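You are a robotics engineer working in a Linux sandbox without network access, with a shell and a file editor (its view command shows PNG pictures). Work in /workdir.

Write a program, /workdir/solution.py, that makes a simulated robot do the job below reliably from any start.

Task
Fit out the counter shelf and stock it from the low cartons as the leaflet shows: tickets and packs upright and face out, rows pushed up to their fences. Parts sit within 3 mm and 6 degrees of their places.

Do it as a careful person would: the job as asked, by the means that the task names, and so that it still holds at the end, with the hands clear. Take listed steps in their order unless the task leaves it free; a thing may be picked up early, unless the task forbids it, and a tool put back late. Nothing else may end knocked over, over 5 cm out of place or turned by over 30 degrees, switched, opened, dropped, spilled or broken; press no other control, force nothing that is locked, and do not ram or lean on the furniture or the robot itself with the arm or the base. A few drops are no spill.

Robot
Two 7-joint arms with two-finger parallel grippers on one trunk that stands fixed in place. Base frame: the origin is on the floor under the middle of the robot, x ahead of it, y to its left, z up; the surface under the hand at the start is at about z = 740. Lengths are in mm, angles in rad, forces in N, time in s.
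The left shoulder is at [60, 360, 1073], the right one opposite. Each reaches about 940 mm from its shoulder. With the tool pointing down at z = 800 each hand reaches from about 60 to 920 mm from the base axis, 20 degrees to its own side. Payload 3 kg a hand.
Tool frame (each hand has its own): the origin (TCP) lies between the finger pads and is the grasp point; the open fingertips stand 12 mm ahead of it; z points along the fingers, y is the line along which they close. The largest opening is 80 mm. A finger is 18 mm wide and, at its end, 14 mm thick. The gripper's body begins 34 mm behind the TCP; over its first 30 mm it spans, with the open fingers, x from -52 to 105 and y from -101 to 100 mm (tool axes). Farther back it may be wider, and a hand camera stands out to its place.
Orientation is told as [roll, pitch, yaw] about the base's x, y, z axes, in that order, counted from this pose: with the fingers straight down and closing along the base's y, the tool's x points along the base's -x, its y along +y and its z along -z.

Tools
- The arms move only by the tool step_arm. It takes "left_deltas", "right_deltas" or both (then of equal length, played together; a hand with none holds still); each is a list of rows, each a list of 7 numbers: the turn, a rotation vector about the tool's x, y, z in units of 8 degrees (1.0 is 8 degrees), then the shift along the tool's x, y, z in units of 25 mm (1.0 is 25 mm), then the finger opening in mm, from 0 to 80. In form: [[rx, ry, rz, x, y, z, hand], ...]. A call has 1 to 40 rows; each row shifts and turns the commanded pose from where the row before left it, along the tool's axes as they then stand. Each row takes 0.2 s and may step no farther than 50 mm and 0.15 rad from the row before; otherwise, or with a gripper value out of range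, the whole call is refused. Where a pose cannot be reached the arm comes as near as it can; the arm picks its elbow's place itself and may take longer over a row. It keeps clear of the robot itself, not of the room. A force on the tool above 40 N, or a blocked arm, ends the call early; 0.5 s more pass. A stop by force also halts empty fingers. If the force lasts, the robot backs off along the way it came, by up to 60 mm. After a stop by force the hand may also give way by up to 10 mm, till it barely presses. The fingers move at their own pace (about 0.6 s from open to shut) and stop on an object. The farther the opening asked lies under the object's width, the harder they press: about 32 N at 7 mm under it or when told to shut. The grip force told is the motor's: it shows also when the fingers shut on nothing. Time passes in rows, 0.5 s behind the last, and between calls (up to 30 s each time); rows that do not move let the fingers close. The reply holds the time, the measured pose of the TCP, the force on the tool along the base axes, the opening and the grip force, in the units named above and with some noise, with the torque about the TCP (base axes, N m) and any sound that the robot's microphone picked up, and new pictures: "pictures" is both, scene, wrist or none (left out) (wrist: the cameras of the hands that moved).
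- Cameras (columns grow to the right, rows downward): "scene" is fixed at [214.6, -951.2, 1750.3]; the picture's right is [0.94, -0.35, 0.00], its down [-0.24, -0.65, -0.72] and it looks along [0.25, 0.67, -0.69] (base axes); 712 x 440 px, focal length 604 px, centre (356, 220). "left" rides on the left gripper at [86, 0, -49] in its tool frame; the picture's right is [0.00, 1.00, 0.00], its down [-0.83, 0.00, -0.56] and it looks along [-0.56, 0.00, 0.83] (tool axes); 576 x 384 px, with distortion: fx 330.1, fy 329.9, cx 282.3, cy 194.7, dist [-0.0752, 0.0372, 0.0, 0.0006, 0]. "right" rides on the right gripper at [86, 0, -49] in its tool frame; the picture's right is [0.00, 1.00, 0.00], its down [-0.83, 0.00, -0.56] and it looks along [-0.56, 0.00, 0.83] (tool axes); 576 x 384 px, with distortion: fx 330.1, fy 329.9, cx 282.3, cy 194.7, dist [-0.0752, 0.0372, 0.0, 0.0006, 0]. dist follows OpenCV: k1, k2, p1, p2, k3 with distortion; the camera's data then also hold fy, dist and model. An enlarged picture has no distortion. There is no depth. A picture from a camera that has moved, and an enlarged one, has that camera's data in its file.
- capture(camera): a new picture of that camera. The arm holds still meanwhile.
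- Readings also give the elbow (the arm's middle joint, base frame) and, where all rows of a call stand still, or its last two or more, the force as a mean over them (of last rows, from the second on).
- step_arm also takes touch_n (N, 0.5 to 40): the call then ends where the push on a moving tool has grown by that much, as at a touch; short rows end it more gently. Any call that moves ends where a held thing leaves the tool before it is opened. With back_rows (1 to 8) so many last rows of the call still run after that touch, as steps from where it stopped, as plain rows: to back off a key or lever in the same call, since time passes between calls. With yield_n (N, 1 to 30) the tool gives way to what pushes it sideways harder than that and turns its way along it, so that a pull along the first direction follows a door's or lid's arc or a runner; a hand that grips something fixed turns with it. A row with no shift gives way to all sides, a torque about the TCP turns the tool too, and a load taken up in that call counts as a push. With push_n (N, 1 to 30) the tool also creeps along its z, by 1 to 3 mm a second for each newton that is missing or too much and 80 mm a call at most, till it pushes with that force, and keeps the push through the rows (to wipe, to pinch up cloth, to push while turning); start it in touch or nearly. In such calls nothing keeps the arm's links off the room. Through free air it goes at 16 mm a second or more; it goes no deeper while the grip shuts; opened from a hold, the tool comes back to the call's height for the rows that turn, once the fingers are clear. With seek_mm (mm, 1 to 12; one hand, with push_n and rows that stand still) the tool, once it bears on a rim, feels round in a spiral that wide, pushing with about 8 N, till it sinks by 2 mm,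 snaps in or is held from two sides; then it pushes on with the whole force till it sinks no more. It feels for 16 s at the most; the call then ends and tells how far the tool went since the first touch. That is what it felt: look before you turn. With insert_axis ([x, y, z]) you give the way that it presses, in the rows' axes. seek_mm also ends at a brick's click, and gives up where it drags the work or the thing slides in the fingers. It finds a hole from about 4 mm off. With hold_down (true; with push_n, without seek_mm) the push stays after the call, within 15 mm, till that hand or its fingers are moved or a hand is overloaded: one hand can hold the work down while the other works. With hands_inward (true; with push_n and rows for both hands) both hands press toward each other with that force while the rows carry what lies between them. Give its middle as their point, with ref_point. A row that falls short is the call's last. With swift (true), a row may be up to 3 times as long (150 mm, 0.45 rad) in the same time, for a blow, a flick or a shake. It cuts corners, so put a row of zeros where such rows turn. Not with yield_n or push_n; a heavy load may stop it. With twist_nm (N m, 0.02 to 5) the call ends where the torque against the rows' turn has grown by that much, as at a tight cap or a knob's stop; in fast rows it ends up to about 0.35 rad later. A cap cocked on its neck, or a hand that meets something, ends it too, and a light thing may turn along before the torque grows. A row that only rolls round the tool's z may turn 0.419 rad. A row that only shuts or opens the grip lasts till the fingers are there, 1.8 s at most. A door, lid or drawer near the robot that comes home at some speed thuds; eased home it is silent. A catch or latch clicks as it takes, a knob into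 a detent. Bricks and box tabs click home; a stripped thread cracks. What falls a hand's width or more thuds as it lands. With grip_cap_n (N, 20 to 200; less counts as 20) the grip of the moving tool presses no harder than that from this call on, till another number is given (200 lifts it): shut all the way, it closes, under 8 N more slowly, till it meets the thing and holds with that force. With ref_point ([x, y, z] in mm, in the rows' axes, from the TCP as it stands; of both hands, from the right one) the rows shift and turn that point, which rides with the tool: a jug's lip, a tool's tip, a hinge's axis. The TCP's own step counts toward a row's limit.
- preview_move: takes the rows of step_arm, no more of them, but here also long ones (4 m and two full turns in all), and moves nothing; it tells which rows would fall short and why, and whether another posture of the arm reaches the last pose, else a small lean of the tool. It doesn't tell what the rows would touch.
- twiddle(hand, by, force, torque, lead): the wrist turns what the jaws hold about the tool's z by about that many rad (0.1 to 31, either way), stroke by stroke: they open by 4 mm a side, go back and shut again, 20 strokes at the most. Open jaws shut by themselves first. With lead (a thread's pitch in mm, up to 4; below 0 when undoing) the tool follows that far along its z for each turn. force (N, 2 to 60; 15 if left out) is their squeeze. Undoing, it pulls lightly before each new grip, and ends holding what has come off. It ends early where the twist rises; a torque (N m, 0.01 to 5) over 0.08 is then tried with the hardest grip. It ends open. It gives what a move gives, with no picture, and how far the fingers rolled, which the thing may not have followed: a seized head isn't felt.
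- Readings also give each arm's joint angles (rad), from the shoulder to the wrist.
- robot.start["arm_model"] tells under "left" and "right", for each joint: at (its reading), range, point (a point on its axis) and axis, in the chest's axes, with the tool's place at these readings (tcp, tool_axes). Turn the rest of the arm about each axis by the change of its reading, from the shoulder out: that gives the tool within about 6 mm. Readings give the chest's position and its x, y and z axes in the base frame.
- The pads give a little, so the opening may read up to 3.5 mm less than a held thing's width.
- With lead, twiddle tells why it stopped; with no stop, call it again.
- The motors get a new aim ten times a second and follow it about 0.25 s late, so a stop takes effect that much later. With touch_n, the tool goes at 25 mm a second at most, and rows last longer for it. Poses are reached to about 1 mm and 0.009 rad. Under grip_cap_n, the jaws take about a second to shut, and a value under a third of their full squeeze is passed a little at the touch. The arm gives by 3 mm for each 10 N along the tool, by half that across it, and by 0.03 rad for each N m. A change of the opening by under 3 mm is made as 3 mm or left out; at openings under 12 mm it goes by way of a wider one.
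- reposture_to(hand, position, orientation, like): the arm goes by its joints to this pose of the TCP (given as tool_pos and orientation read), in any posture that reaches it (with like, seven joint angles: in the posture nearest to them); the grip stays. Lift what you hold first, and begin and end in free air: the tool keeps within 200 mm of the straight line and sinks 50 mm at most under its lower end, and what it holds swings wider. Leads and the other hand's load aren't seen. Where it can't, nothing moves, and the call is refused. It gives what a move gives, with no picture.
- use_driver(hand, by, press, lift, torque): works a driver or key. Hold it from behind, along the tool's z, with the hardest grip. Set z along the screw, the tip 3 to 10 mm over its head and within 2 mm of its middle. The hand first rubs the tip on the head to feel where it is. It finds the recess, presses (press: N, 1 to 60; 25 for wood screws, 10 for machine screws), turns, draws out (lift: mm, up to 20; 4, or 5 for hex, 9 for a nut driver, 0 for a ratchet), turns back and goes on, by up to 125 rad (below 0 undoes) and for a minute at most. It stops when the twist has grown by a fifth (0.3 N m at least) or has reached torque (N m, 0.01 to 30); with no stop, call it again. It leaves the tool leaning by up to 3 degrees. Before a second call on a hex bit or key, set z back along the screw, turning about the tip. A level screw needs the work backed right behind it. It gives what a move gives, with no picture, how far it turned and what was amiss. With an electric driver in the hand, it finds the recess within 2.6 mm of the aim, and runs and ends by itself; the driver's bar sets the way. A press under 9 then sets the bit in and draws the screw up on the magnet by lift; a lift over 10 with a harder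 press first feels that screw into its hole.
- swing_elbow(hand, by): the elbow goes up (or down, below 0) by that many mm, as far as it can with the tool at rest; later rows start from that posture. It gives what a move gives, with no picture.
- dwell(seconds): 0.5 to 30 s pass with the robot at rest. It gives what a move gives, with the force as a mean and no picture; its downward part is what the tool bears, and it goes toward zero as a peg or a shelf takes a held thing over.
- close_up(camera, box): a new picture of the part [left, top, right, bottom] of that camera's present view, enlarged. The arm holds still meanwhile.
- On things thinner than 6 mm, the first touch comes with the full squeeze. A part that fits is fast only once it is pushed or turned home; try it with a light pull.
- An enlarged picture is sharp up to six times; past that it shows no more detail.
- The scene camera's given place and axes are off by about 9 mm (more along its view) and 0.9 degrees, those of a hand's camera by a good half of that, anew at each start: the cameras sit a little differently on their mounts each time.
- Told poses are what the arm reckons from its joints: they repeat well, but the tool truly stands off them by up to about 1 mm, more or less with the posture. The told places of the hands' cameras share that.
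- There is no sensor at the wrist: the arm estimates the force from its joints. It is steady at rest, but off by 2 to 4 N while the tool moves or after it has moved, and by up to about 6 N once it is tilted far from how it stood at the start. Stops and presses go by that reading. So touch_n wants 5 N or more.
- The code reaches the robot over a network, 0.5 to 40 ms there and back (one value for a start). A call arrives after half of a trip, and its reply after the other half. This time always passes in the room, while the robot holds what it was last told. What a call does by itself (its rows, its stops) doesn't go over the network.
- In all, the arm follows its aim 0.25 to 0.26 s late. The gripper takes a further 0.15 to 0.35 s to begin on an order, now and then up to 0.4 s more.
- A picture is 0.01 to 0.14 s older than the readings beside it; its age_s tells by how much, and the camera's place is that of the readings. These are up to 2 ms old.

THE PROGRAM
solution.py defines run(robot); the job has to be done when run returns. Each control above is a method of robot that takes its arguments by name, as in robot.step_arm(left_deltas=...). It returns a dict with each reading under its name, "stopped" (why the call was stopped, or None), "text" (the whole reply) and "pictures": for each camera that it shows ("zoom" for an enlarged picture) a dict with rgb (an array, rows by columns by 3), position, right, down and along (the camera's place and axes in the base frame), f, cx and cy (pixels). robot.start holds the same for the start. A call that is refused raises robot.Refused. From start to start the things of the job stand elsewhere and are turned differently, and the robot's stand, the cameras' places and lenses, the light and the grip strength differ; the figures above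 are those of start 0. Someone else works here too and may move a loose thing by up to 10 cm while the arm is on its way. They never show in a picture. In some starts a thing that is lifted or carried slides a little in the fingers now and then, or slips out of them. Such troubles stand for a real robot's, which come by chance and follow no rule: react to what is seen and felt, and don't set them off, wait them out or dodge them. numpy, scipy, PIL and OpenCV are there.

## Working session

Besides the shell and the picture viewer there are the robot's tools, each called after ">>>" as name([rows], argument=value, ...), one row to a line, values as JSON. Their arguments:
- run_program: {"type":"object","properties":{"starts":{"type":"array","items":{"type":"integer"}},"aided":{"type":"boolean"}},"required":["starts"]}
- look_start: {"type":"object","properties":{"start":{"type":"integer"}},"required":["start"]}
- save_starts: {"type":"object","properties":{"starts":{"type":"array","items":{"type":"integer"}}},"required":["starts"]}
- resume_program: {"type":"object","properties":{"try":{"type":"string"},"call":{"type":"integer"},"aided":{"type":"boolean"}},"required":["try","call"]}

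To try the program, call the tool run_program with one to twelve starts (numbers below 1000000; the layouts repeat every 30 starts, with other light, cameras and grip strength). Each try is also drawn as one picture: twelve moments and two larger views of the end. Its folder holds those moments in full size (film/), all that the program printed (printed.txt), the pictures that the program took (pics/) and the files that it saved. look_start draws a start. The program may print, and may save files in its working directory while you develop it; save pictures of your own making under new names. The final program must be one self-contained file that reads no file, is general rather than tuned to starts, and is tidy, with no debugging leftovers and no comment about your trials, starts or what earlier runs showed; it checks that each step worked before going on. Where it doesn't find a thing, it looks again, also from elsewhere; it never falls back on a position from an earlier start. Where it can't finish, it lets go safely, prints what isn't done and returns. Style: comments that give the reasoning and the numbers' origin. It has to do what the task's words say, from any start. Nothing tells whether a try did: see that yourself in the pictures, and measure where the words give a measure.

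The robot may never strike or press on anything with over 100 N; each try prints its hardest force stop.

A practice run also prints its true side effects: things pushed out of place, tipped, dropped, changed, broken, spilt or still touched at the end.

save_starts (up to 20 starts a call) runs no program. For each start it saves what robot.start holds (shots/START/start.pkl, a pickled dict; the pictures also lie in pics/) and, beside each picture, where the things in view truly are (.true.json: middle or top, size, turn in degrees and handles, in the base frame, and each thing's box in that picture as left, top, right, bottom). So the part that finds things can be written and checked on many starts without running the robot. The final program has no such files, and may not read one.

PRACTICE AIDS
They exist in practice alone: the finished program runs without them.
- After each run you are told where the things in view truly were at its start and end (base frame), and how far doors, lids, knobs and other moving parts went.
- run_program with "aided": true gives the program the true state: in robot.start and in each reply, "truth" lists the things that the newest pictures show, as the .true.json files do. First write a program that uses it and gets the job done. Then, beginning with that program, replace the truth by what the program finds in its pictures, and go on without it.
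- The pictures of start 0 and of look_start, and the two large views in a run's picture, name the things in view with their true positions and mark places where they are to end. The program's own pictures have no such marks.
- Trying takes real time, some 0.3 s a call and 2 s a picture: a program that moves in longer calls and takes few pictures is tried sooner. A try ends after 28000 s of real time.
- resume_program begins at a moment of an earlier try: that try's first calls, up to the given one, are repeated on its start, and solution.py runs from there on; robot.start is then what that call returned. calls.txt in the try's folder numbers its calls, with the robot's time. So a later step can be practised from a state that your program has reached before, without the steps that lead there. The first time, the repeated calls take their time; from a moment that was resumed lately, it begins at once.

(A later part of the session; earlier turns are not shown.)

>>> run_program(starts=[7,28,1075,18,8,1037,1077,1064,1057,11,17,19], aided=true)

```text
start 7: the program ran to its end; ended at 989 s after 473 calls; force stops 0; side effects: none; picture: runs/067_start7/film.png
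truly, at the start (base frame, mm): lane divider middle [413.0, 200.0, 774.0], turned -90.0 degrees; lane divider middle [413.0, 0.0, 774.0], turned -90.0 degrees; lane divider middle [444.0, 200.0, 774.0], turned -90.0 degrees; lane divider middle [444.0, 0.0, 774.0], turned -90.0 degrees; long front fence middle [382.0, 249.0, 767.0], turned -90.0 degrees; blue price ticket middle [351.0, -25.0, 771.0], turned -90.0 degrees; short front fence middle [382.0, 100.0, 767.0], turned -90.0 degrees; yellow price ticket middle [351.0, 225.0, 771.0], turned -90.0 degrees; long front fence middle [382.0, -49.0, 767.0], turned -90.0 degrees; purple price ticket middle [351.0, 100.0, 771.0], turned -90.0 degrees; lavender wipes pack middle [465.0, 504.0, 787.0], turned -104.0 degrees; pocket wipes pack middle [526.0, 487.0, 777.0], turned -108.0 degrees; travel wipes pack middle [586.0, 470.0, 776.0], turned -105.0 degrees; lavender wipes pack middle [647.0, 453.0, 787.0], turned 73.0 degrees; pocket wipes pack middle [708.0, 436.0, 777.0], turned -104.0 degrees; travel wipes pack middle [408.0, -237.0, 776.0], turned -86.0 degrees
truly, at the end (base frame, mm): lane divider middle [593.0, 44.0, 784.0], turned 0.0 degrees; lane divider middle [592.0, -104.0, 784.0], turned 180.0 degrees; short front fence middle [514.0, 101.0, 777.0], turned -90.0 degrees; yellow price ticket middle [490.0, 100.0, 782.0], turned -90.0 degrees; long front fence middle [514.0, -30.0, 777.0], turned -90.0 degrees; purple price ticket middle [490.0, -30.0, 781.0], turned -90.0 degrees; lavender wipes pack middle [564.0, -30.0, 811.0], turned -90.0 degrees; pocket wipes pack middle [568.0, 100.0, 801.0], turned -90.0 degrees; lavender wipes pack middle [534.0, -30.0, 811.0], turned -90.0 degrees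; pocket wipes pack middle [603.0, 101.0, 801.0], turned -90.0 degrees; lavender wipes pack middle [624.0, -31.0, 811.0], turned -90.0 degrees; pocket wipes pack middle [534.0, 100.0, 801.0], turned -90.0 degrees; lavender wipes pack middle [594.0, -31.0, 811.0], turned -90.0 degrees; blue lens wipes pack middle [495.0, 680.0, 798.0], turned -93.0 degrees; teal sample box left lid wing middle [384.0, -631.0, 741.0], turned to 0.0 degrees (shut 90.0, open 0.0); green hand wipes pack middle [560.0, 680.0, 798.0], turned -93.0 degrees
truly, parts that move: teal sample box left lid wing turns from 90 (shut) to 0 (open) degrees: 0 at the start, 0 to 0 on the way, 0 at the end

 174 blue ticket it slipped out of the fingers; L187:t90

start 28: the program ran to its end; ended at 962 s after 468 calls; force stops 0; side effects: none; picture: runs/067_start28/film.png
truly, at the start (base frame, mm): lane divider middle [418.0, 152.0, 774.0], turned -93.0 degrees; lane divider middle [406.0, -48.0, 774.0], turned -93.0 degrees; lane divider middle [449.0, 150.0, 774.0], turned -93.0 degrees; lane divider middle [437.0, -49.0, 774.0], turned -93.0 degrees; long front fence middle [390.0, 203.0, 767.0], turned -93.0 degrees; blue price ticket middle [343.0, -69.0, 771.0], turned -93.0 degrees; short front fence middle [381.0, 54.0, 767.0], turned -93.0 degrees; yellow price ticket middle [357.0, 181.0, 771.0], turned -93.0 degrees; long front fence middle [373.0, -95.0, 767.0], turned -93.0 degrees; purple price ticket middle [350.0, 56.0, 771.0], turned -93.0 degrees; lavender wipes pack middle [452.0, 453.0, 787.0], turned -98.0 degrees; pocket wipes pack middle [515.0, 443.0, 777.0], turned -102.0 degrees; travel wipes pack middle [577.0, 433.0, 776.0], turned -99.0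 degrees; lavender wipes pack middle [639.0, 422.0, 787.0], turned 79.0 degrees; pocket wipes pack middle [701.0, 412.0, 777.0], turned -98.0 degrees; travel wipes pack middle [402.0, -277.0, 776.0], turned -91.0 degrees
truly, at the end (base frame, mm): lane divider middle [592.0, 255.0, 784.0], turned 0.0 degrees; lane divider middle [592.0, -6.0, 784.0], turned -180.0 degrees; lane divider middle [593.0, 106.0, 784.0], turned 0.0 degrees; lane divider middle [593.0, -154.0, 784.0], turned -180.0 degrees; long front fence middle [514.0, 180.0, 777.0], turned -90.0 degrees; blue price ticket middle [490.0, 180.0, 781.0], turned -91.0 degrees; short front fence middle [514.0, 51.0, 777.0], turned -90.0 degrees; yellow price ticket middle [489.0, 50.0, 782.0], turned -90.0 degrees; long front fence middle [514.0, -80.0, 777.0], turned -90.0 degrees; purple price ticket middle [491.0, -79.0, 782.0], turned -90.0 degrees; lavender wipes pack middle [564.0, -78.0, 811.0], turned -90.0 degrees; pocket wipes pack middle [569.0, 51.0, 801.0], turned -90.0 degrees; travel wipes pack middle [608.0, 180.0, 800.0], turned -90.0 degrees; lavender wipes pack middle [534.0, -81.0, 811.0], turned -90.0 degrees; pocket wipes pack middle [603.0, 51.0, 801.0], turned -90.0 degrees; travel wipes pack middle [570.0, 180.0, 800.0], turned -90.0 degrees

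 139 short fence it slipped out of the fingers;

start 1075: the program ran to its end; ended at 1471 s after 683 calls; force stops 5, the hardest at 50 N; side effects: none; picture: runs/067_start1075/film.png
truly, at the start (base frame, mm): lane divider middle [458.0, 95.0, 774.0], turned -88.0 degrees; lane divider middle [465.0, -104.0, 774.0], turned -88.0 degrees; lane divider middle [489.0, 97.0, 774.0], turned -88.0 degrees; lane divider middle [496.0, -103.0, 774.0], turned -88.0 degrees; long front fence middle [425.0, 143.0, 767.0], turned -88.0 degrees; blue price ticket middle [404.0, -132.0, 771.0], turned -88.0 degrees; short front fence middle [431.0, -6.0, 767.0], turned -88.0 degrees; yellow price ticket middle [395.0, 118.0, 771.0], turned -88.0 degrees; long front fence middle [436.0, -154.0, 767.0], turned -88.0 degrees; purple price ticket middle [400.0, -7.0, 771.0], turned -88.0 degrees; lavender wipes pack middle [540.0, 329.0, 787.0], turned -88.0 degrees; pocket wipes pack middle [603.0, 329.0, 777.0], turned -92.0 degrees; travel wipes pack middle [666.0, 330.0, 776.0], turned -89.0 degrees; lavender wipes pack middle [729.0, 330.0, 787.0], turned 89.0 degrees; pocket wipes pack middle [792.0, 330.0, 777.0], turned -88.0 degrees; travel wipes pack middle [553.0, -342.0, 776.0], turned -86.0 degrees
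truly, at the end (base frame, mm): lane divider middle [641.0, 56.0, 784.0], turned 0.0 degrees; lane divider middle [643.0, -204.0, 784.0], turned 180.0 degrees; lane divider middle [643.0, -55.0, 784.0], turned -180.0 degrees; long front fence middle [564.0, 130.0, 777.0], turned -90.0 degrees; blue price ticket middle [542.0, 130.0, 781.0], turned -90.0 degrees; short front fence middle [564.0, 0.0, 777.0], turned -90.0 degrees; yellow price ticket middle [540.0, 0.0, 781.0], turned -90.0 degrees; long front fence middle [564.0, -129.0, 777.0], turned -90.0 degrees; purple price ticket middle [540.0, -130.0, 782.0], turned -90.0 degrees; lavender wipes pack middle [583.0, -129.0, 811.0], turned -90.0 degrees; pocket wipes pack middle [583.0, 1.0, 801.0], turned -90.0 degrees; lavender wipes pack middle [613.0, -130.0, 811.0], turned -90.0 degrees; pocket wipes pack middle [617.0, 1.0, 801.0], turned -90.0 degrees; lavender wipes pack middle [643.0, -132.0, 811.0], turned -90.0 degrees; pocket wipes pack middle [652.0, 1.0, 801.0], turned -90.0 degrees; lavender wipes pack middle [673.0, -130.0, 811.0], turned -90.0 degrees

 216 yellow ticket it slipped out of the fingers; L237:t102 L254:t66 L273:t90 278 it could not be dragged; L291:t90 296 it could not be dragged; L309:t90 314 it could not be dragged; L327:t90 332 it could not be dragged; L345:t90 350 it could not be dragged; L363:t90 369 the fingers did not get round it; L382:t90 388 the fingers did not get round it; L401:t90

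start 18: the program ran to its end; ended at 985 s after 461 calls; force stops 0; side effects: none; picture: runs/067_start18/film.png
truly, at the start (base frame, mm): lane divider middle [340.0, 195.0, 774.0], turned -91.0 degrees; lane divider middle [338.0, -5.0, 774.0], turned -91.0 degrees; lane divider middle [371.0, 195.0, 774.0], turned -91.0 degrees; lane divider middle [369.0, -5.0, 774.0], turned -91.0 degrees; long front fence middle [310.0, 245.0, 767.0], turned -91.0 degrees; blue price ticket middle [276.0, -29.0, 771.0], turned -91.0 degrees; short front fence middle [308.0, 96.0, 767.0], turned -91.0 degrees; yellow price ticket middle [279.0, 221.0, 771.0], turned -91.0 degrees; long front fence middle [306.0, -53.0, 767.0], turned -91.0 degrees; purple price ticket middle [277.0, 96.0, 771.0], turned -91.0 degrees; lavender wipes pack middle [367.0, 439.0, 787.0], turned -85.0 degrees; pocket wipes pack middle [429.0, 443.0, 777.0], turned -88.0 degrees; travel wipes pack middle [492.0, 447.0, 776.0], turned -85.0 degrees; lavender wipes pack middle [555.0, 451.0, 787.0], turned 93.0 degrees; pocket wipes pack middle [618.0, 455.0, 777.0], turned -84.0 degrees; travel wipes pack middle [359.0, -244.0, 776.0], turned -85.0 degrees
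truly, at the end (base frame, mm): lane divider middle [543.0, -104.0, 784.0], turned 180.0 degrees; lane divider middle [543.0, 44.0, 784.0], turned 0.0 degrees; long front fence middle [464.0, 230.0, 777.0], turned -90.0 degrees; blue price ticket middle [439.0, 230.0, 782.0], turned -90.0 degrees; short front fence middle [464.0, 100.0, 777.0], turned -90.0 degrees; yellow price ticket middle [441.0, 99.0, 782.0], turned -90.0 degrees; long front fence middle [464.0, -30.0, 777.0], turned -90.0 degrees; purple price ticket middle [440.0, -29.0, 781.0], turned -90.0 degrees; lavender wipes pack middle [575.0, -29.0, 811.0], turned -90.0 degrees; pocket wipes pack middle [517.0, 101.0, 801.0], turned -90.0 degrees; lavender wipes pack middle [484.0, -30.0, 811.0], turned -90.0 degrees; pocket wipes pack middle [553.0, 101.0, 801.0], turned -90.0 degrees; lavender wipes pack middle [545.0, -30.0, 811.0], turned -90.0 degrees; pocket wipes pack middle [483.0, 100.0, 801.0], turned -90.0 degrees; travel wipes pack middle [484.0, 231.0, 800.0], turned -90.0 degrees; lavender wipes pack middle [514.0, -33.0, 811.0], turned -90.0 degrees

start 8: the program ran to its end; ended at 1021 s after 506 calls; force stops 0; side effects: none; picture: runs/067_start8/film.png
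truly, at the start (base frame, mm): lane divider middle [412.0, 117.0, 774.0], turned -94.0 degrees; lane divider middle [400.0, -83.0, 774.0], turned -94.0 degrees; lane divider middle [443.0, 115.0, 774.0], turned -94.0 degrees; lane divider middle [431.0, -85.0, 774.0], turned -94.0 degrees; long front fence middle [384.0, 168.0, 767.0], turned -94.0 degrees; blue price ticket middle [336.0, -104.0, 771.0], turned -94.0 degrees; short front fence middle [375.0, 19.0, 767.0], turned -94.0 degrees; yellow price ticket middle [352.0, 146.0, 771.0], turned -94.0 degrees; long front fence middle [366.0, -130.0, 767.0], turned -94.0 degrees; purple price ticket middle [344.0, 21.0, 771.0], turned -94.0 degrees; lavender wipes pack middle [461.0, 412.0, 787.0], turned -89.0 degrees; pocket wipes pack middle [524.0, 412.0, 777.0], turned -92.0 degrees; travel wipes pack middle [587.0, 412.0, 776.0], turned -89.0 degrees; lavender wipes pack middle [650.0, 411.0, 787.0], turned 89.0 degrees; pocket wipes pack middle [713.0, 411.0, 777.0], turned -88.0 degrees; travel wipes pack middle [435.0, -306.0, 776.0], turned -89.0 degrees
truly, at the end (base frame, mm): lane divider middle [593.0, 254.0, 784.0], turned 0.0 degrees; lane divider middle [593.0, -6.0, 784.0], turned 180.0 degrees; lane divider middle [593.0, 106.0, 784.0], turned 0.0 degrees; lane divider middle [593.0, -154.0, 784.0], turned 180.0 degrees; long front fence middle [514.0, 180.0, 777.0], turned -90.0 degrees; blue price ticket middle [491.0, 180.0, 782.0], turned -90.0 degrees; short front fence middle [514.0, 50.0, 777.0], turned -90.0 degrees; yellow price ticket middle [489.0, 51.0, 782.0], turned -90.0 degrees; long front fence middle [514.0, -80.0, 777.0], turned -90.0 degrees; purple price ticket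 middle [491.0, -81.0, 782.0], turned -90.0 degrees; lavender wipes pack middle [534.0, -80.0, 811.0], turned -90.0 degrees; pocket wipes pack middle [567.0, 52.0, 801.0], turned -90.0 degrees; travel wipes pack middle [608.0, 179.0, 800.0], turned -90.0 degrees; lavender wipes pack middle [564.0, -81.0, 811.0], turned -90.0 degrees; pocket wipes pack middle [603.0, 52.0, 801.0], turned -90.0 degrees; travel wipes pack middle [572.0, 181.0, 800.0], turned -90.0 degrees

 250 purple ticket it does not sit in its slot;
 265 purple ticket the fingers did not get round it;

start 1037: the program ran to its end; ended at 977 s after 463 calls; force stops 0; side effects: none; picture: runs/067_start1037/film.png
truly, at the start (base frame, mm): lane divider middle [464.0, 173.0, 774.0], turned -89.0 degrees; lane divider middle [467.0, -27.0, 774.0], turned -89.0 degrees; lane divider middle [495.0, 173.0, 774.0], turned -89.0 degrees; lane divider middle [498.0, -27.0, 774.0], turned -89.0 degrees; long front fence middle [432.0, 221.0, 767.0], turned -89.0 degrees; blue price ticket middle [405.0, -53.0, 771.0], turned -89.0 degrees; short front fence middle [434.0, 72.0, 767.0], turned -89.0 degrees; yellow price ticket middle [401.0, 197.0, 771.0], turned -89.0 degrees; long front fence middle [436.0, -77.0, 767.0], turned -89.0 degrees; purple price ticket middle [403.0, 72.0, 771.0], turned -89.0 degrees; lavender wipes pack middle [494.0, 404.0, 787.0], turned -82.0 degrees; pocket wipes pack middle [557.0, 411.0, 777.0], turned -86.0 degrees; travel wipes pack middle [619.0, 418.0, 776.0], turned -83.0 degrees; lavender wipes pack middle [682.0, 424.0, 787.0], turned 95.0 degrees; pocket wipes pack middle [744.0, 431.0, 777.0], turned -82.0 degrees; travel wipes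 pack middle [493.0, -279.0, 776.0], turned -90.0 degrees
truly, at the end (base frame, mm): lane divider middle [642.0, 106.0, 784.0], turned 0.0 degrees; lane divider middle [642.0, -154.0, 784.0], turned -180.0 degrees; lane divider middle [641.0, 254.0, 784.0], turned 0.0 degrees; lane divider middle [642.0, -6.0, 784.0], turned -180.0 degrees; long front fence middle [564.0, 180.0, 777.0], turned -90.0 degrees; blue price ticket middle [539.0, 181.0, 782.0], turned -90.0 degrees; short front fence middle [564.0, 51.0, 777.0], turned -90.0 degrees; yellow price ticket middle [540.0, 51.0, 781.0], turned -90.0 degrees; long front fence middle [564.0, -80.0, 777.0], turned -90.0 degrees; purple price ticket middle [540.0, -80.0, 781.0], turned -90.0 degrees; lavender wipes pack middle [583.0, -79.0, 811.0], turned -90.0 degrees; pocket wipes pack middle [619.0, 50.0, 801.0], turned -90.0 degrees; travel wipes pack middle [658.0, 179.0, 800.0], turned -90.0 degrees; lavender wipes pack middle [613.0, -83.0, 811.0], turned -90.0 degrees; pocket wipes pack middle [653.0, 51.0, 801.0], turned -90.0 degrees; travel wipes pack middle [584.0, 180.0, 800.0], turned -90.0 degrees

start 1077: the program ran to its end; ended at 941 s after 445 calls; force stops 0; side effects: none; picture: runs/067_start1077/film.png
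truly, at the start (base frame, mm): lane divider middle [335.0, 163.0, 774.0], turned -90.0 degrees; lane divider middle [336.0, -37.0, 774.0], turned -90.0 degrees; lane divider middle [366.0, 163.0, 774.0], turned -90.0 degrees; lane divider middle [367.0, -37.0, 774.0], turned -90.0 degrees; long front fence middle [304.0, 212.0, 767.0], turned -90.0 degrees; blue price ticket middle [275.0, -62.0, 771.0], turned -90.0 degrees; short front fence middle [305.0, 63.0, 767.0], turned -90.0 degrees; yellow price ticket middle [273.0, 188.0, 771.0], turned -90.0 degrees; long front fence middle [306.0, -86.0, 767.0], turned -90.0 degrees; purple price ticket middle [274.0, 63.0, 771.0], turned -90.0 degrees; lavender wipes pack middle [388.0, 399.0, 787.0], turned -89.0 degrees; pocket wipes pack middle [451.0, 399.0, 777.0], turned -92.0 degrees; travel wipes pack middle [514.0, 399.0, 776.0], turned -89.0 degrees; lavender wipes pack middle [577.0, 399.0, 787.0], turned 89.0 degrees; pocket wipes pack middle [640.0, 398.0, 777.0], turned -88.0 degrees; travel wipes pack middle [356.0, -276.0, 776.0], turned -95.0 degrees
truly, at the end (base frame, mm): lane divider middle [543.0, 254.0, 784.0], turned 0.0 degrees; lane divider middle [543.0, -154.0, 784.0], turned 180.0 degrees; lane divider middle [542.0, 106.0, 784.0], turned 0.0 degrees; lane divider middle [541.0, -6.0, 784.0], turned -180.0 degrees; long front fence middle [466.0, 180.0, 777.0], turned -90.0 degrees; blue price ticket middle [439.0, 181.0, 782.0], turned -90.0 degrees; short front fence middle [465.0, 50.0, 778.0], turned -90.0 degrees; yellow price ticket middle [440.0, 50.0, 782.0], turned -90.0 degrees; long front fence middle [464.0, -80.0, 777.0], turned -90.0 degrees; purple price ticket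 middle [440.0, -80.0, 781.0], turned -90.0 degrees; lavender wipes pack middle [484.0, -80.0, 811.0], turned -90.0 degrees; pocket wipes pack middle [519.0, 50.0, 801.0], turned -90.0 degrees; travel wipes pack middle [514.0, 399.0, 776.0], turned -89.0 degrees; lavender wipes pack middle [514.0, -79.0, 811.0], turned -90.0 degrees; pocket wipes pack middle [553.0, 50.0, 801.0], turned -90.0 degrees; travel wipes pack middle [540.0, 179.0, 800.0], turned -89.0 degrees

 288 travel pack it does not stand in its row; L301:tNone? L316:tNone? 318 a pack in front of it is missing; 321 a pack in front of it is missing; 321 a pack in front of it is missing; 321 a pack in front of it is missing; 321 a pack in front of it is missing; 321 a pack in front of it is missing; 321 a pack in front of it is missing; 321 a pack in front of it is missing; 321 a pack in front of it is missing; 321 a pack in front of it is missing; 321 a pack in front of it is missing; 321 a pack in front of it is missing; 321 a pack in front of it is missing; 321 a pack in front of it is missing;Not done: the travel pack at (18, 130) on the shelf: it did not stay in its place
Not done: the travel pack at (54, 130) on the shelf: a pack in front of it is missing
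Not done: the travel pack at (90, 130) on the shelf: a pack in front of it is missing

start 1064: the program ran to its end; ended at 951 s after 434 calls; force stops 0; side effects: none; picture: runs/067_start1064/film.png
truly, at the start (base frame, mm): lane divider middle [398.0, 170.0, 774.0], turned -92.0 degrees; lane divider middle [392.0, -30.0, 774.0], turned -92.0 degrees; lane divider middle [429.0, 169.0, 774.0], turned -92.0 degrees; lane divider middle [423.0, -31.0, 774.0], turned -92.0 degrees; long front fence middle [369.0, 220.0, 767.0], turned -92.0 degrees; blue price ticket middle [330.0, -53.0, 771.0], turned -92.0 degrees; short front fence middle [364.0, 71.0, 767.0], turned -92.0 degrees; yellow price ticket middle [337.0, 197.0, 771.0], turned -92.0 degrees; long front fence middle [360.0, -78.0, 767.0], turned -92.0 degrees; purple price ticket middle [333.0, 72.0, 771.0], turned -92.0 degrees; lavender wipes pack middle [366.0, 436.0, 787.0], turned -82.0 degrees; pocket wipes pack middle [428.0, 442.0, 777.0], turned -86.0 degrees; travel wipes pack middle [491.0, 449.0, 776.0], turned -83.0 degrees; lavender wipes pack middle [554.0, 456.0, 787.0], turned 95.0 degrees; pocket wipes pack middle [616.0, 462.0, 777.0], turned -82.0 degrees; travel wipes pack middle [417.0, -250.0, 776.0], turned -89.0 degrees
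truly, at the end (base frame, mm): lane divider middle [592.0, 304.0, 784.0], turned 0.0 degrees; lane divider middle [593.0, 44.0, 784.0], turned 0.0 degrees; lane divider middle [591.0, -104.0, 784.0], turned -180.0 degrees; short front fence middle [514.0, 100.0, 777.0], turned -90.0 degrees; yellow price ticket middle [490.0, 101.0, 782.0], turned -90.0 degrees; long front fence middle [514.0, -30.0, 777.0], turned -90.0 degrees; purple price ticket middle [490.0, -30.0, 782.0], turned -90.0 degrees; lavender wipes pack middle [564.0, -30.0, 811.0], turned -90.0 degrees; pocket wipes pack middle [568.0, 101.0, 801.0], turned -90.0 degrees; lavender wipes pack middle [534.0, -29.0, 811.0], turned -90.0 degrees; pocket wipes pack middle [602.0, 101.0, 801.0], turned -90.0 degrees; lavender wipes pack middle [595.0, -30.0, 811.0], turned -90.0 degrees; pocket wipes pack middle [534.0, 100.0, 801.0], turned -90.0 degrees; lavender wipes pack middle [625.0, -31.0, 811.0], turned -90.0 degrees; pink face wipes pack middle [430.0, 680.0, 798.0], turned -88.0 degrees; blue lens wipes pack middle [495.0, 680.0, 798.0], turned -93.0 degrees

start 1057: the program ran to its end; ended at 1279 s after 583 calls; force stops 0; side effects: none; picture: runs/067_start1057/film.png
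truly, at the start (base frame, mm): lane divider middle [413.0, 200.0, 774.0], turned -90.0 degrees; lane divider middle [413.0, 0.0, 774.0], turned -90.0 degrees; lane divider middle [444.0, 200.0, 774.0], turned -90.0 degrees; lane divider middle [444.0, 0.0, 774.0], turned -90.0 degrees; long front fence middle [382.0, 249.0, 767.0], turned -90.0 degrees; blue price ticket middle [351.0, -25.0, 771.0], turned -90.0 degrees; short front fence middle [382.0, 100.0, 767.0], turned -90.0 degrees; yellow price ticket middle [351.0, 225.0, 771.0], turned -90.0 degrees; long front fence middle [382.0, -49.0, 767.0], turned -90.0 degrees; purple price ticket middle [351.0, 100.0, 771.0], turned -90.0 degrees; lavender wipes pack middle [465.0, 504.0, 787.0], turned -104.0 degrees; pocket wipes pack middle [526.0, 487.0, 777.0], turned -108.0 degrees; travel wipes pack middle [587.0, 470.0, 776.0], turned -105.0 degrees; lavender wipes pack middle [647.0, 453.0, 787.0], turned 73.0 degrees; pocket wipes pack middle [708.0, 436.0, 777.0], turned -104.0 degrees; travel wipes pack middle [408.0, -237.0, 776.0], turned -86.0 degrees
truly, at the end (base frame, mm): lane divider middle [593.0, 304.0, 784.0], turned 0.0 degrees; lane divider middle [592.0, -104.0, 784.0], turned 180.0 degrees; lane divider middle [593.0, 156.0, 784.0], turned 0.0 degrees; lane divider middle [593.0, 44.0, 784.0], turned 0.0 degrees; long front fence middle [514.0, 230.0, 777.0], turned -90.0 degrees; blue price ticket middle [489.0, 230.0, 782.0], turned -90.0 degrees; short front fence middle [514.0, 100.0, 777.0], turned -90.0 degrees; yellow price ticket middle [490.0, 100.0, 782.0], turned -90.0 degrees; long front fence middle [514.0, -30.0, 778.0], turned -90.0 degrees; purple price ticket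 middle [490.0, -30.0, 781.0], turned -90.0 degrees; lavender wipes pack middle [534.0, -29.0, 811.0], turned -90.0 degrees; pocket wipes pack middle [568.0, 100.0, 801.0], turned -90.0 degrees; travel wipes pack middle [608.0, 230.0, 800.0], turned -90.0 degrees; lavender wipes pack middle [564.0, -30.0, 811.0], turned -90.0 degrees; pocket wipes pack middle [602.0, 99.0, 801.0], turned -90.0 degrees; travel wipes pack middle [570.0, 229.0, 800.0], turned -90.0 degrees
 92 it did not go into its slot;
 100 divider it was put back;
 382 pocket pack it slipped out of the fingers; L395:t90 L435:t90 L471:t0

start 11: the program ran to its end; ended at 1084 s after 503 calls; force stops 0; side effects: none; picture: runs/067_start11/film.png
truly, at the start (base frame, mm): lane divider middle [517.0, 238.0, 774.0], turned -93.0 degrees; lane divider middle [507.0, 38.0, 774.0], turned -93.0 degrees; lane divider middle [548.0, 236.0, 774.0], turned -93.0 degrees; lane divider middle [538.0, 36.0, 774.0], turned -93.0 degrees; long front fence middle [488.0, 288.0, 767.0], turned -93.0 degrees; blue price ticket middle [443.0, 16.0, 771.0], turned -93.0 degrees; short front fence middle [481.0, 139.0, 767.0], turned -93.0 degrees; yellow price ticket middle [456.0, 266.0, 771.0], turned -93.0 degrees; long front fence middle [473.0, -10.0, 767.0], turned -93.0 degrees; purple price ticket middle [450.0, 141.0, 771.0], turned -93.0 degrees; lavender wipes pack middle [593.0, 481.0, 787.0], turned -76.0 degrees; pocket wipes pack middle [654.0, 495.0, 777.0], turned -79.0 degrees; travel wipes pack middle [716.0, 508.0, 776.0], turned -76.0 degrees; lavender wipes pack middle [777.0, 522.0, 787.0], turned 102.0 degrees; pocket wipes pack middle [838.0, 536.0, 777.0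], turned -75.0 degrees; travel wipes pack middle [533.0, -187.0, 776.0], turned -92.0 degrees
truly, at the end (base frame, mm): lane divider middle [692.0, 94.0, 784.0], turned 0.0 degrees; lane divider middle [692.0, 206.0, 784.0], turned 0.0 degrees; lane divider middle [693.0, -53.0, 784.0], turned -180.0 degrees; long front fence middle [614.0, 280.0, 777.0], turned -90.0 degrees; blue price ticket middle [591.0, 281.0, 782.0], turned -90.0 degrees; short front fence middle [614.0, 151.0, 777.0], turned -90.0 degrees; yellow price ticket middle [590.0, 151.0, 782.0], turned -90.0 degrees; long front fence middle [614.0, 20.0, 777.0], turned -90.0 degrees; purple price ticket middle [590.0, 21.0, 781.0], turned -90.0 degrees; lavender wipes pack middle [693.0, 21.0, 811.0], turned -90.0 degrees; pocket wipes pack middle [668.0, 149.0, 801.0], turned -90.0 degrees; lavender wipes pack middle [723.0, 22.0, 811.0], turned -90.0 degrees; pocket wipes pack middle [703.0, 149.0, 801.0], turned -90.0 degrees; travel wipes pack middle [634.0, 280.0, 800.0], turned -90.0 degrees; lavender wipes pack middle [633.0, 20.0, 811.0], turned -90.0 degrees; pocket wipes pack middle [634.0, 151.0, 801.0], turned -91.0 degrees

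 438 lavender pack it slipped out of the fingers; L451:tNone?

start 17: the program ran to its end; ended at 910 s after 434 calls; force stops 0; side effects: none; picture: runs/067_start17/film.png
truly, at the start (base frame, mm): lane divider middle [464.0, 173.0, 774.0], turned -89.0 degrees; lane divider middle [467.0, -27.0, 774.0], turned -89.0 degrees; lane divider middle [495.0, 173.0, 774.0], turned -89.0 degrees; lane divider middle [498.0, -27.0, 774.0], turned -89.0 degrees; long front fence middle [432.0, 221.0, 767.0], turned -89.0 degrees; short front fence middle [434.0, 72.0, 767.0], turned -89.0 degrees; yellow price ticket middle [401.0, 197.0, 771.0], turned -89.0 degrees; long front fence middle [436.0, -77.0, 767.0], turned -89.0 degrees; purple price ticket middle [403.0, 72.0, 771.0], turned -89.0 degrees; lavender wipes pack middle [494.0, 404.0, 787.0], turned -82.0 degrees; pocket wipes pack middle [557.0, 411.0, 777.0], turned -86.0 degrees; travel wipes pack middle [619.0, 418.0, 776.0], turned -83.0 degrees; lavender wipes pack middle [682.0, 424.0, 787.0], turned 95.0 degrees; pocket wipes pack middle [745.0, 431.0, 777.0], turned -82.0 degrees; travel wipes pack middle [493.0, -280.0, 776.0], turned -90.0 degrees; lavender wipes pack middle [556.0, -281.0, 787.0], turned -94.0 degrees
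truly, at the end (base frame, mm): lane divider middle [643.0, 254.0, 784.0], turned 0.0 degrees; lane divider middle [641.0, -154.0, 784.0], turned 180.0 degrees; lane divider middle [643.0, 106.0, 784.0], turned 0.0 degrees; lane divider middle [642.0, -6.0, 784.0], turned 180.0 degrees; long front fence middle [564.0, 180.0, 777.0], turned -90.0 degrees; blue price ticket middle [539.0, 179.0, 782.0], turned -90.0 degrees; short front fence middle [565.0, 51.0, 778.0], turned -90.0 degrees; yellow price ticket middle [541.0, 50.0, 782.0], turned -90.0 degrees; long front fence middle [564.0, -79.0, 777.0], turned -90.0 degrees; purple price ticket middle [540.0, -79.0, 782.0], turned -90.0 degrees; lavender wipes pack middle [583.0, -80.0, 811.0], turned -90.0 degrees; pocket wipes pack middle [619.0, 51.0, 801.0], turned -90.0 degrees; travel wipes pack middle [658.0, 180.0, 800.0], turned -90.0 degrees; lavender wipes pack middle [613.0, -80.0, 811.0], turned -90.0 degrees; pocket wipes pack middle [653.0, 51.0, 801.0], turned -90.0 degrees; travel wipes pack middle [584.0, 179.0, 800.0], turned -90.0 degrees

start 19: the program ran to its end; ended at 925 s after 443 calls; force stops 0; side effects: none; picture: runs/067_start19/film.png
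truly, at the start (base frame, mm): lane divider middle [463.0, 180.0, 774.0], turned -91.0 degrees; lane divider middle [460.0, -20.0, 774.0], turned -91.0 degrees; lane divider middle [494.0, 180.0, 774.0], turned -91.0 degrees; lane divider middle [491.0, -20.0, 774.0], turned -91.0 degrees; long front fence middle [433.0, 229.0, 767.0], turned -91.0 degrees; blue price ticket middle [398.0, -44.0, 771.0], turned -91.0 degrees; short front fence middle [431.0, 80.0, 767.0], turned -91.0 degrees; yellow price ticket middle [401.0, 206.0, 771.0], turned -91.0 degrees; long front fence middle [429.0, -69.0, 767.0], turned -91.0 degrees; purple price ticket middle [400.0, 81.0, 771.0], turned -91.0 degrees; lavender wipes pack middle [499.0, 493.0, 787.0], turned -99.0 degrees; pocket wipes pack middle [561.0, 482.0, 777.0], turned -103.0 degrees; travel wipes pack middle [623.0, 470.0, 776.0], turned -100.0 degrees; lavender wipes pack middle [685.0, 459.0, 787.0], turned 78.0 degrees; pocket wipes pack middle [747.0, 447.0, 777.0], turned -99.0 degrees; travel wipes pack middle [447.0, -246.0, 776.0], turned -89.0 degrees
truly, at the end (base frame, mm): lane divider middle [642.0, 156.0, 784.0], turned 0.0 degrees; lane divider middle [642.0, -104.0, 784.0], turned -180.0 degrees; lane divider middle [643.0, 44.0, 784.0], turned 0.0 degrees; long front fence middle [564.0, 230.0, 777.0], turned -90.0 degrees; blue price ticket middle [541.0, 231.0, 782.0], turned -90.0 degrees; short front fence middle [564.0, 100.0, 777.0], turned -90.0 degrees; yellow price ticket middle [540.0, 101.0, 781.0], turned -90.0 degrees; long front fence middle [564.0, -30.0, 777.0], turned -90.0 degrees; purple price ticket middle [541.0, -30.0, 782.0], turned -90.0 degrees; lavender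 wipes pack middle [583.0, -29.0, 811.0], turned -90.0 degrees; pocket wipes pack middle [618.0, 101.0, 801.0], turned -90.0 degrees; lavender wipes pack middle [614.0, -29.0, 811.0], turned -90.0 degrees; pocket wipes pack middle [652.0, 101.0, 801.0], turned -90.0 degrees; lavender wipes pack middle [644.0, -31.0, 811.0], turned -90.0 degrees; pocket wipes pack middle [584.0, 100.0, 801.0], turned -90.0 degrees; lavender wipes pack middle [674.0, -31.0, 811.0], turned -90.0 degrees
```

```bash
cd /workdir; ls; ls runs | tail -20; wc -l src/*.py; cat build.sh
```

```text
__pycache__
build.sh
dev
pics
runs
shots
solution.py
src
src_bak1
src_bak2
start0
view
063_start92
063_start93
063_start94
063_start95
063_start96
063_start97
063_start98
063_start99
067_start1037
067_start1057
067_start1064
067_start1075
067_start1077
067_start11
067_start17
067_start18
067_start19
067_start28
067_start7
067_start8
   338 src/10_base.py
   240 src/20_shelf.py
   185 src/30_things.py
   167 src/40_handling.py
   257 src/45_finding.py
   279 src/50_righting.py
   710 src/60_job.py
  2176 total
#!/bin/sh
# ./build.sh [debug]
cd /workdir
if [ -n "$1" ]; then cat src/*.py dev/debug.py > solution.py
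else cat src/*.py | grep -v '^ *\(log\|held\|lane\|located\|surveyed\)(' > solution.py; fi
python3 -m py_compile solution.py
```

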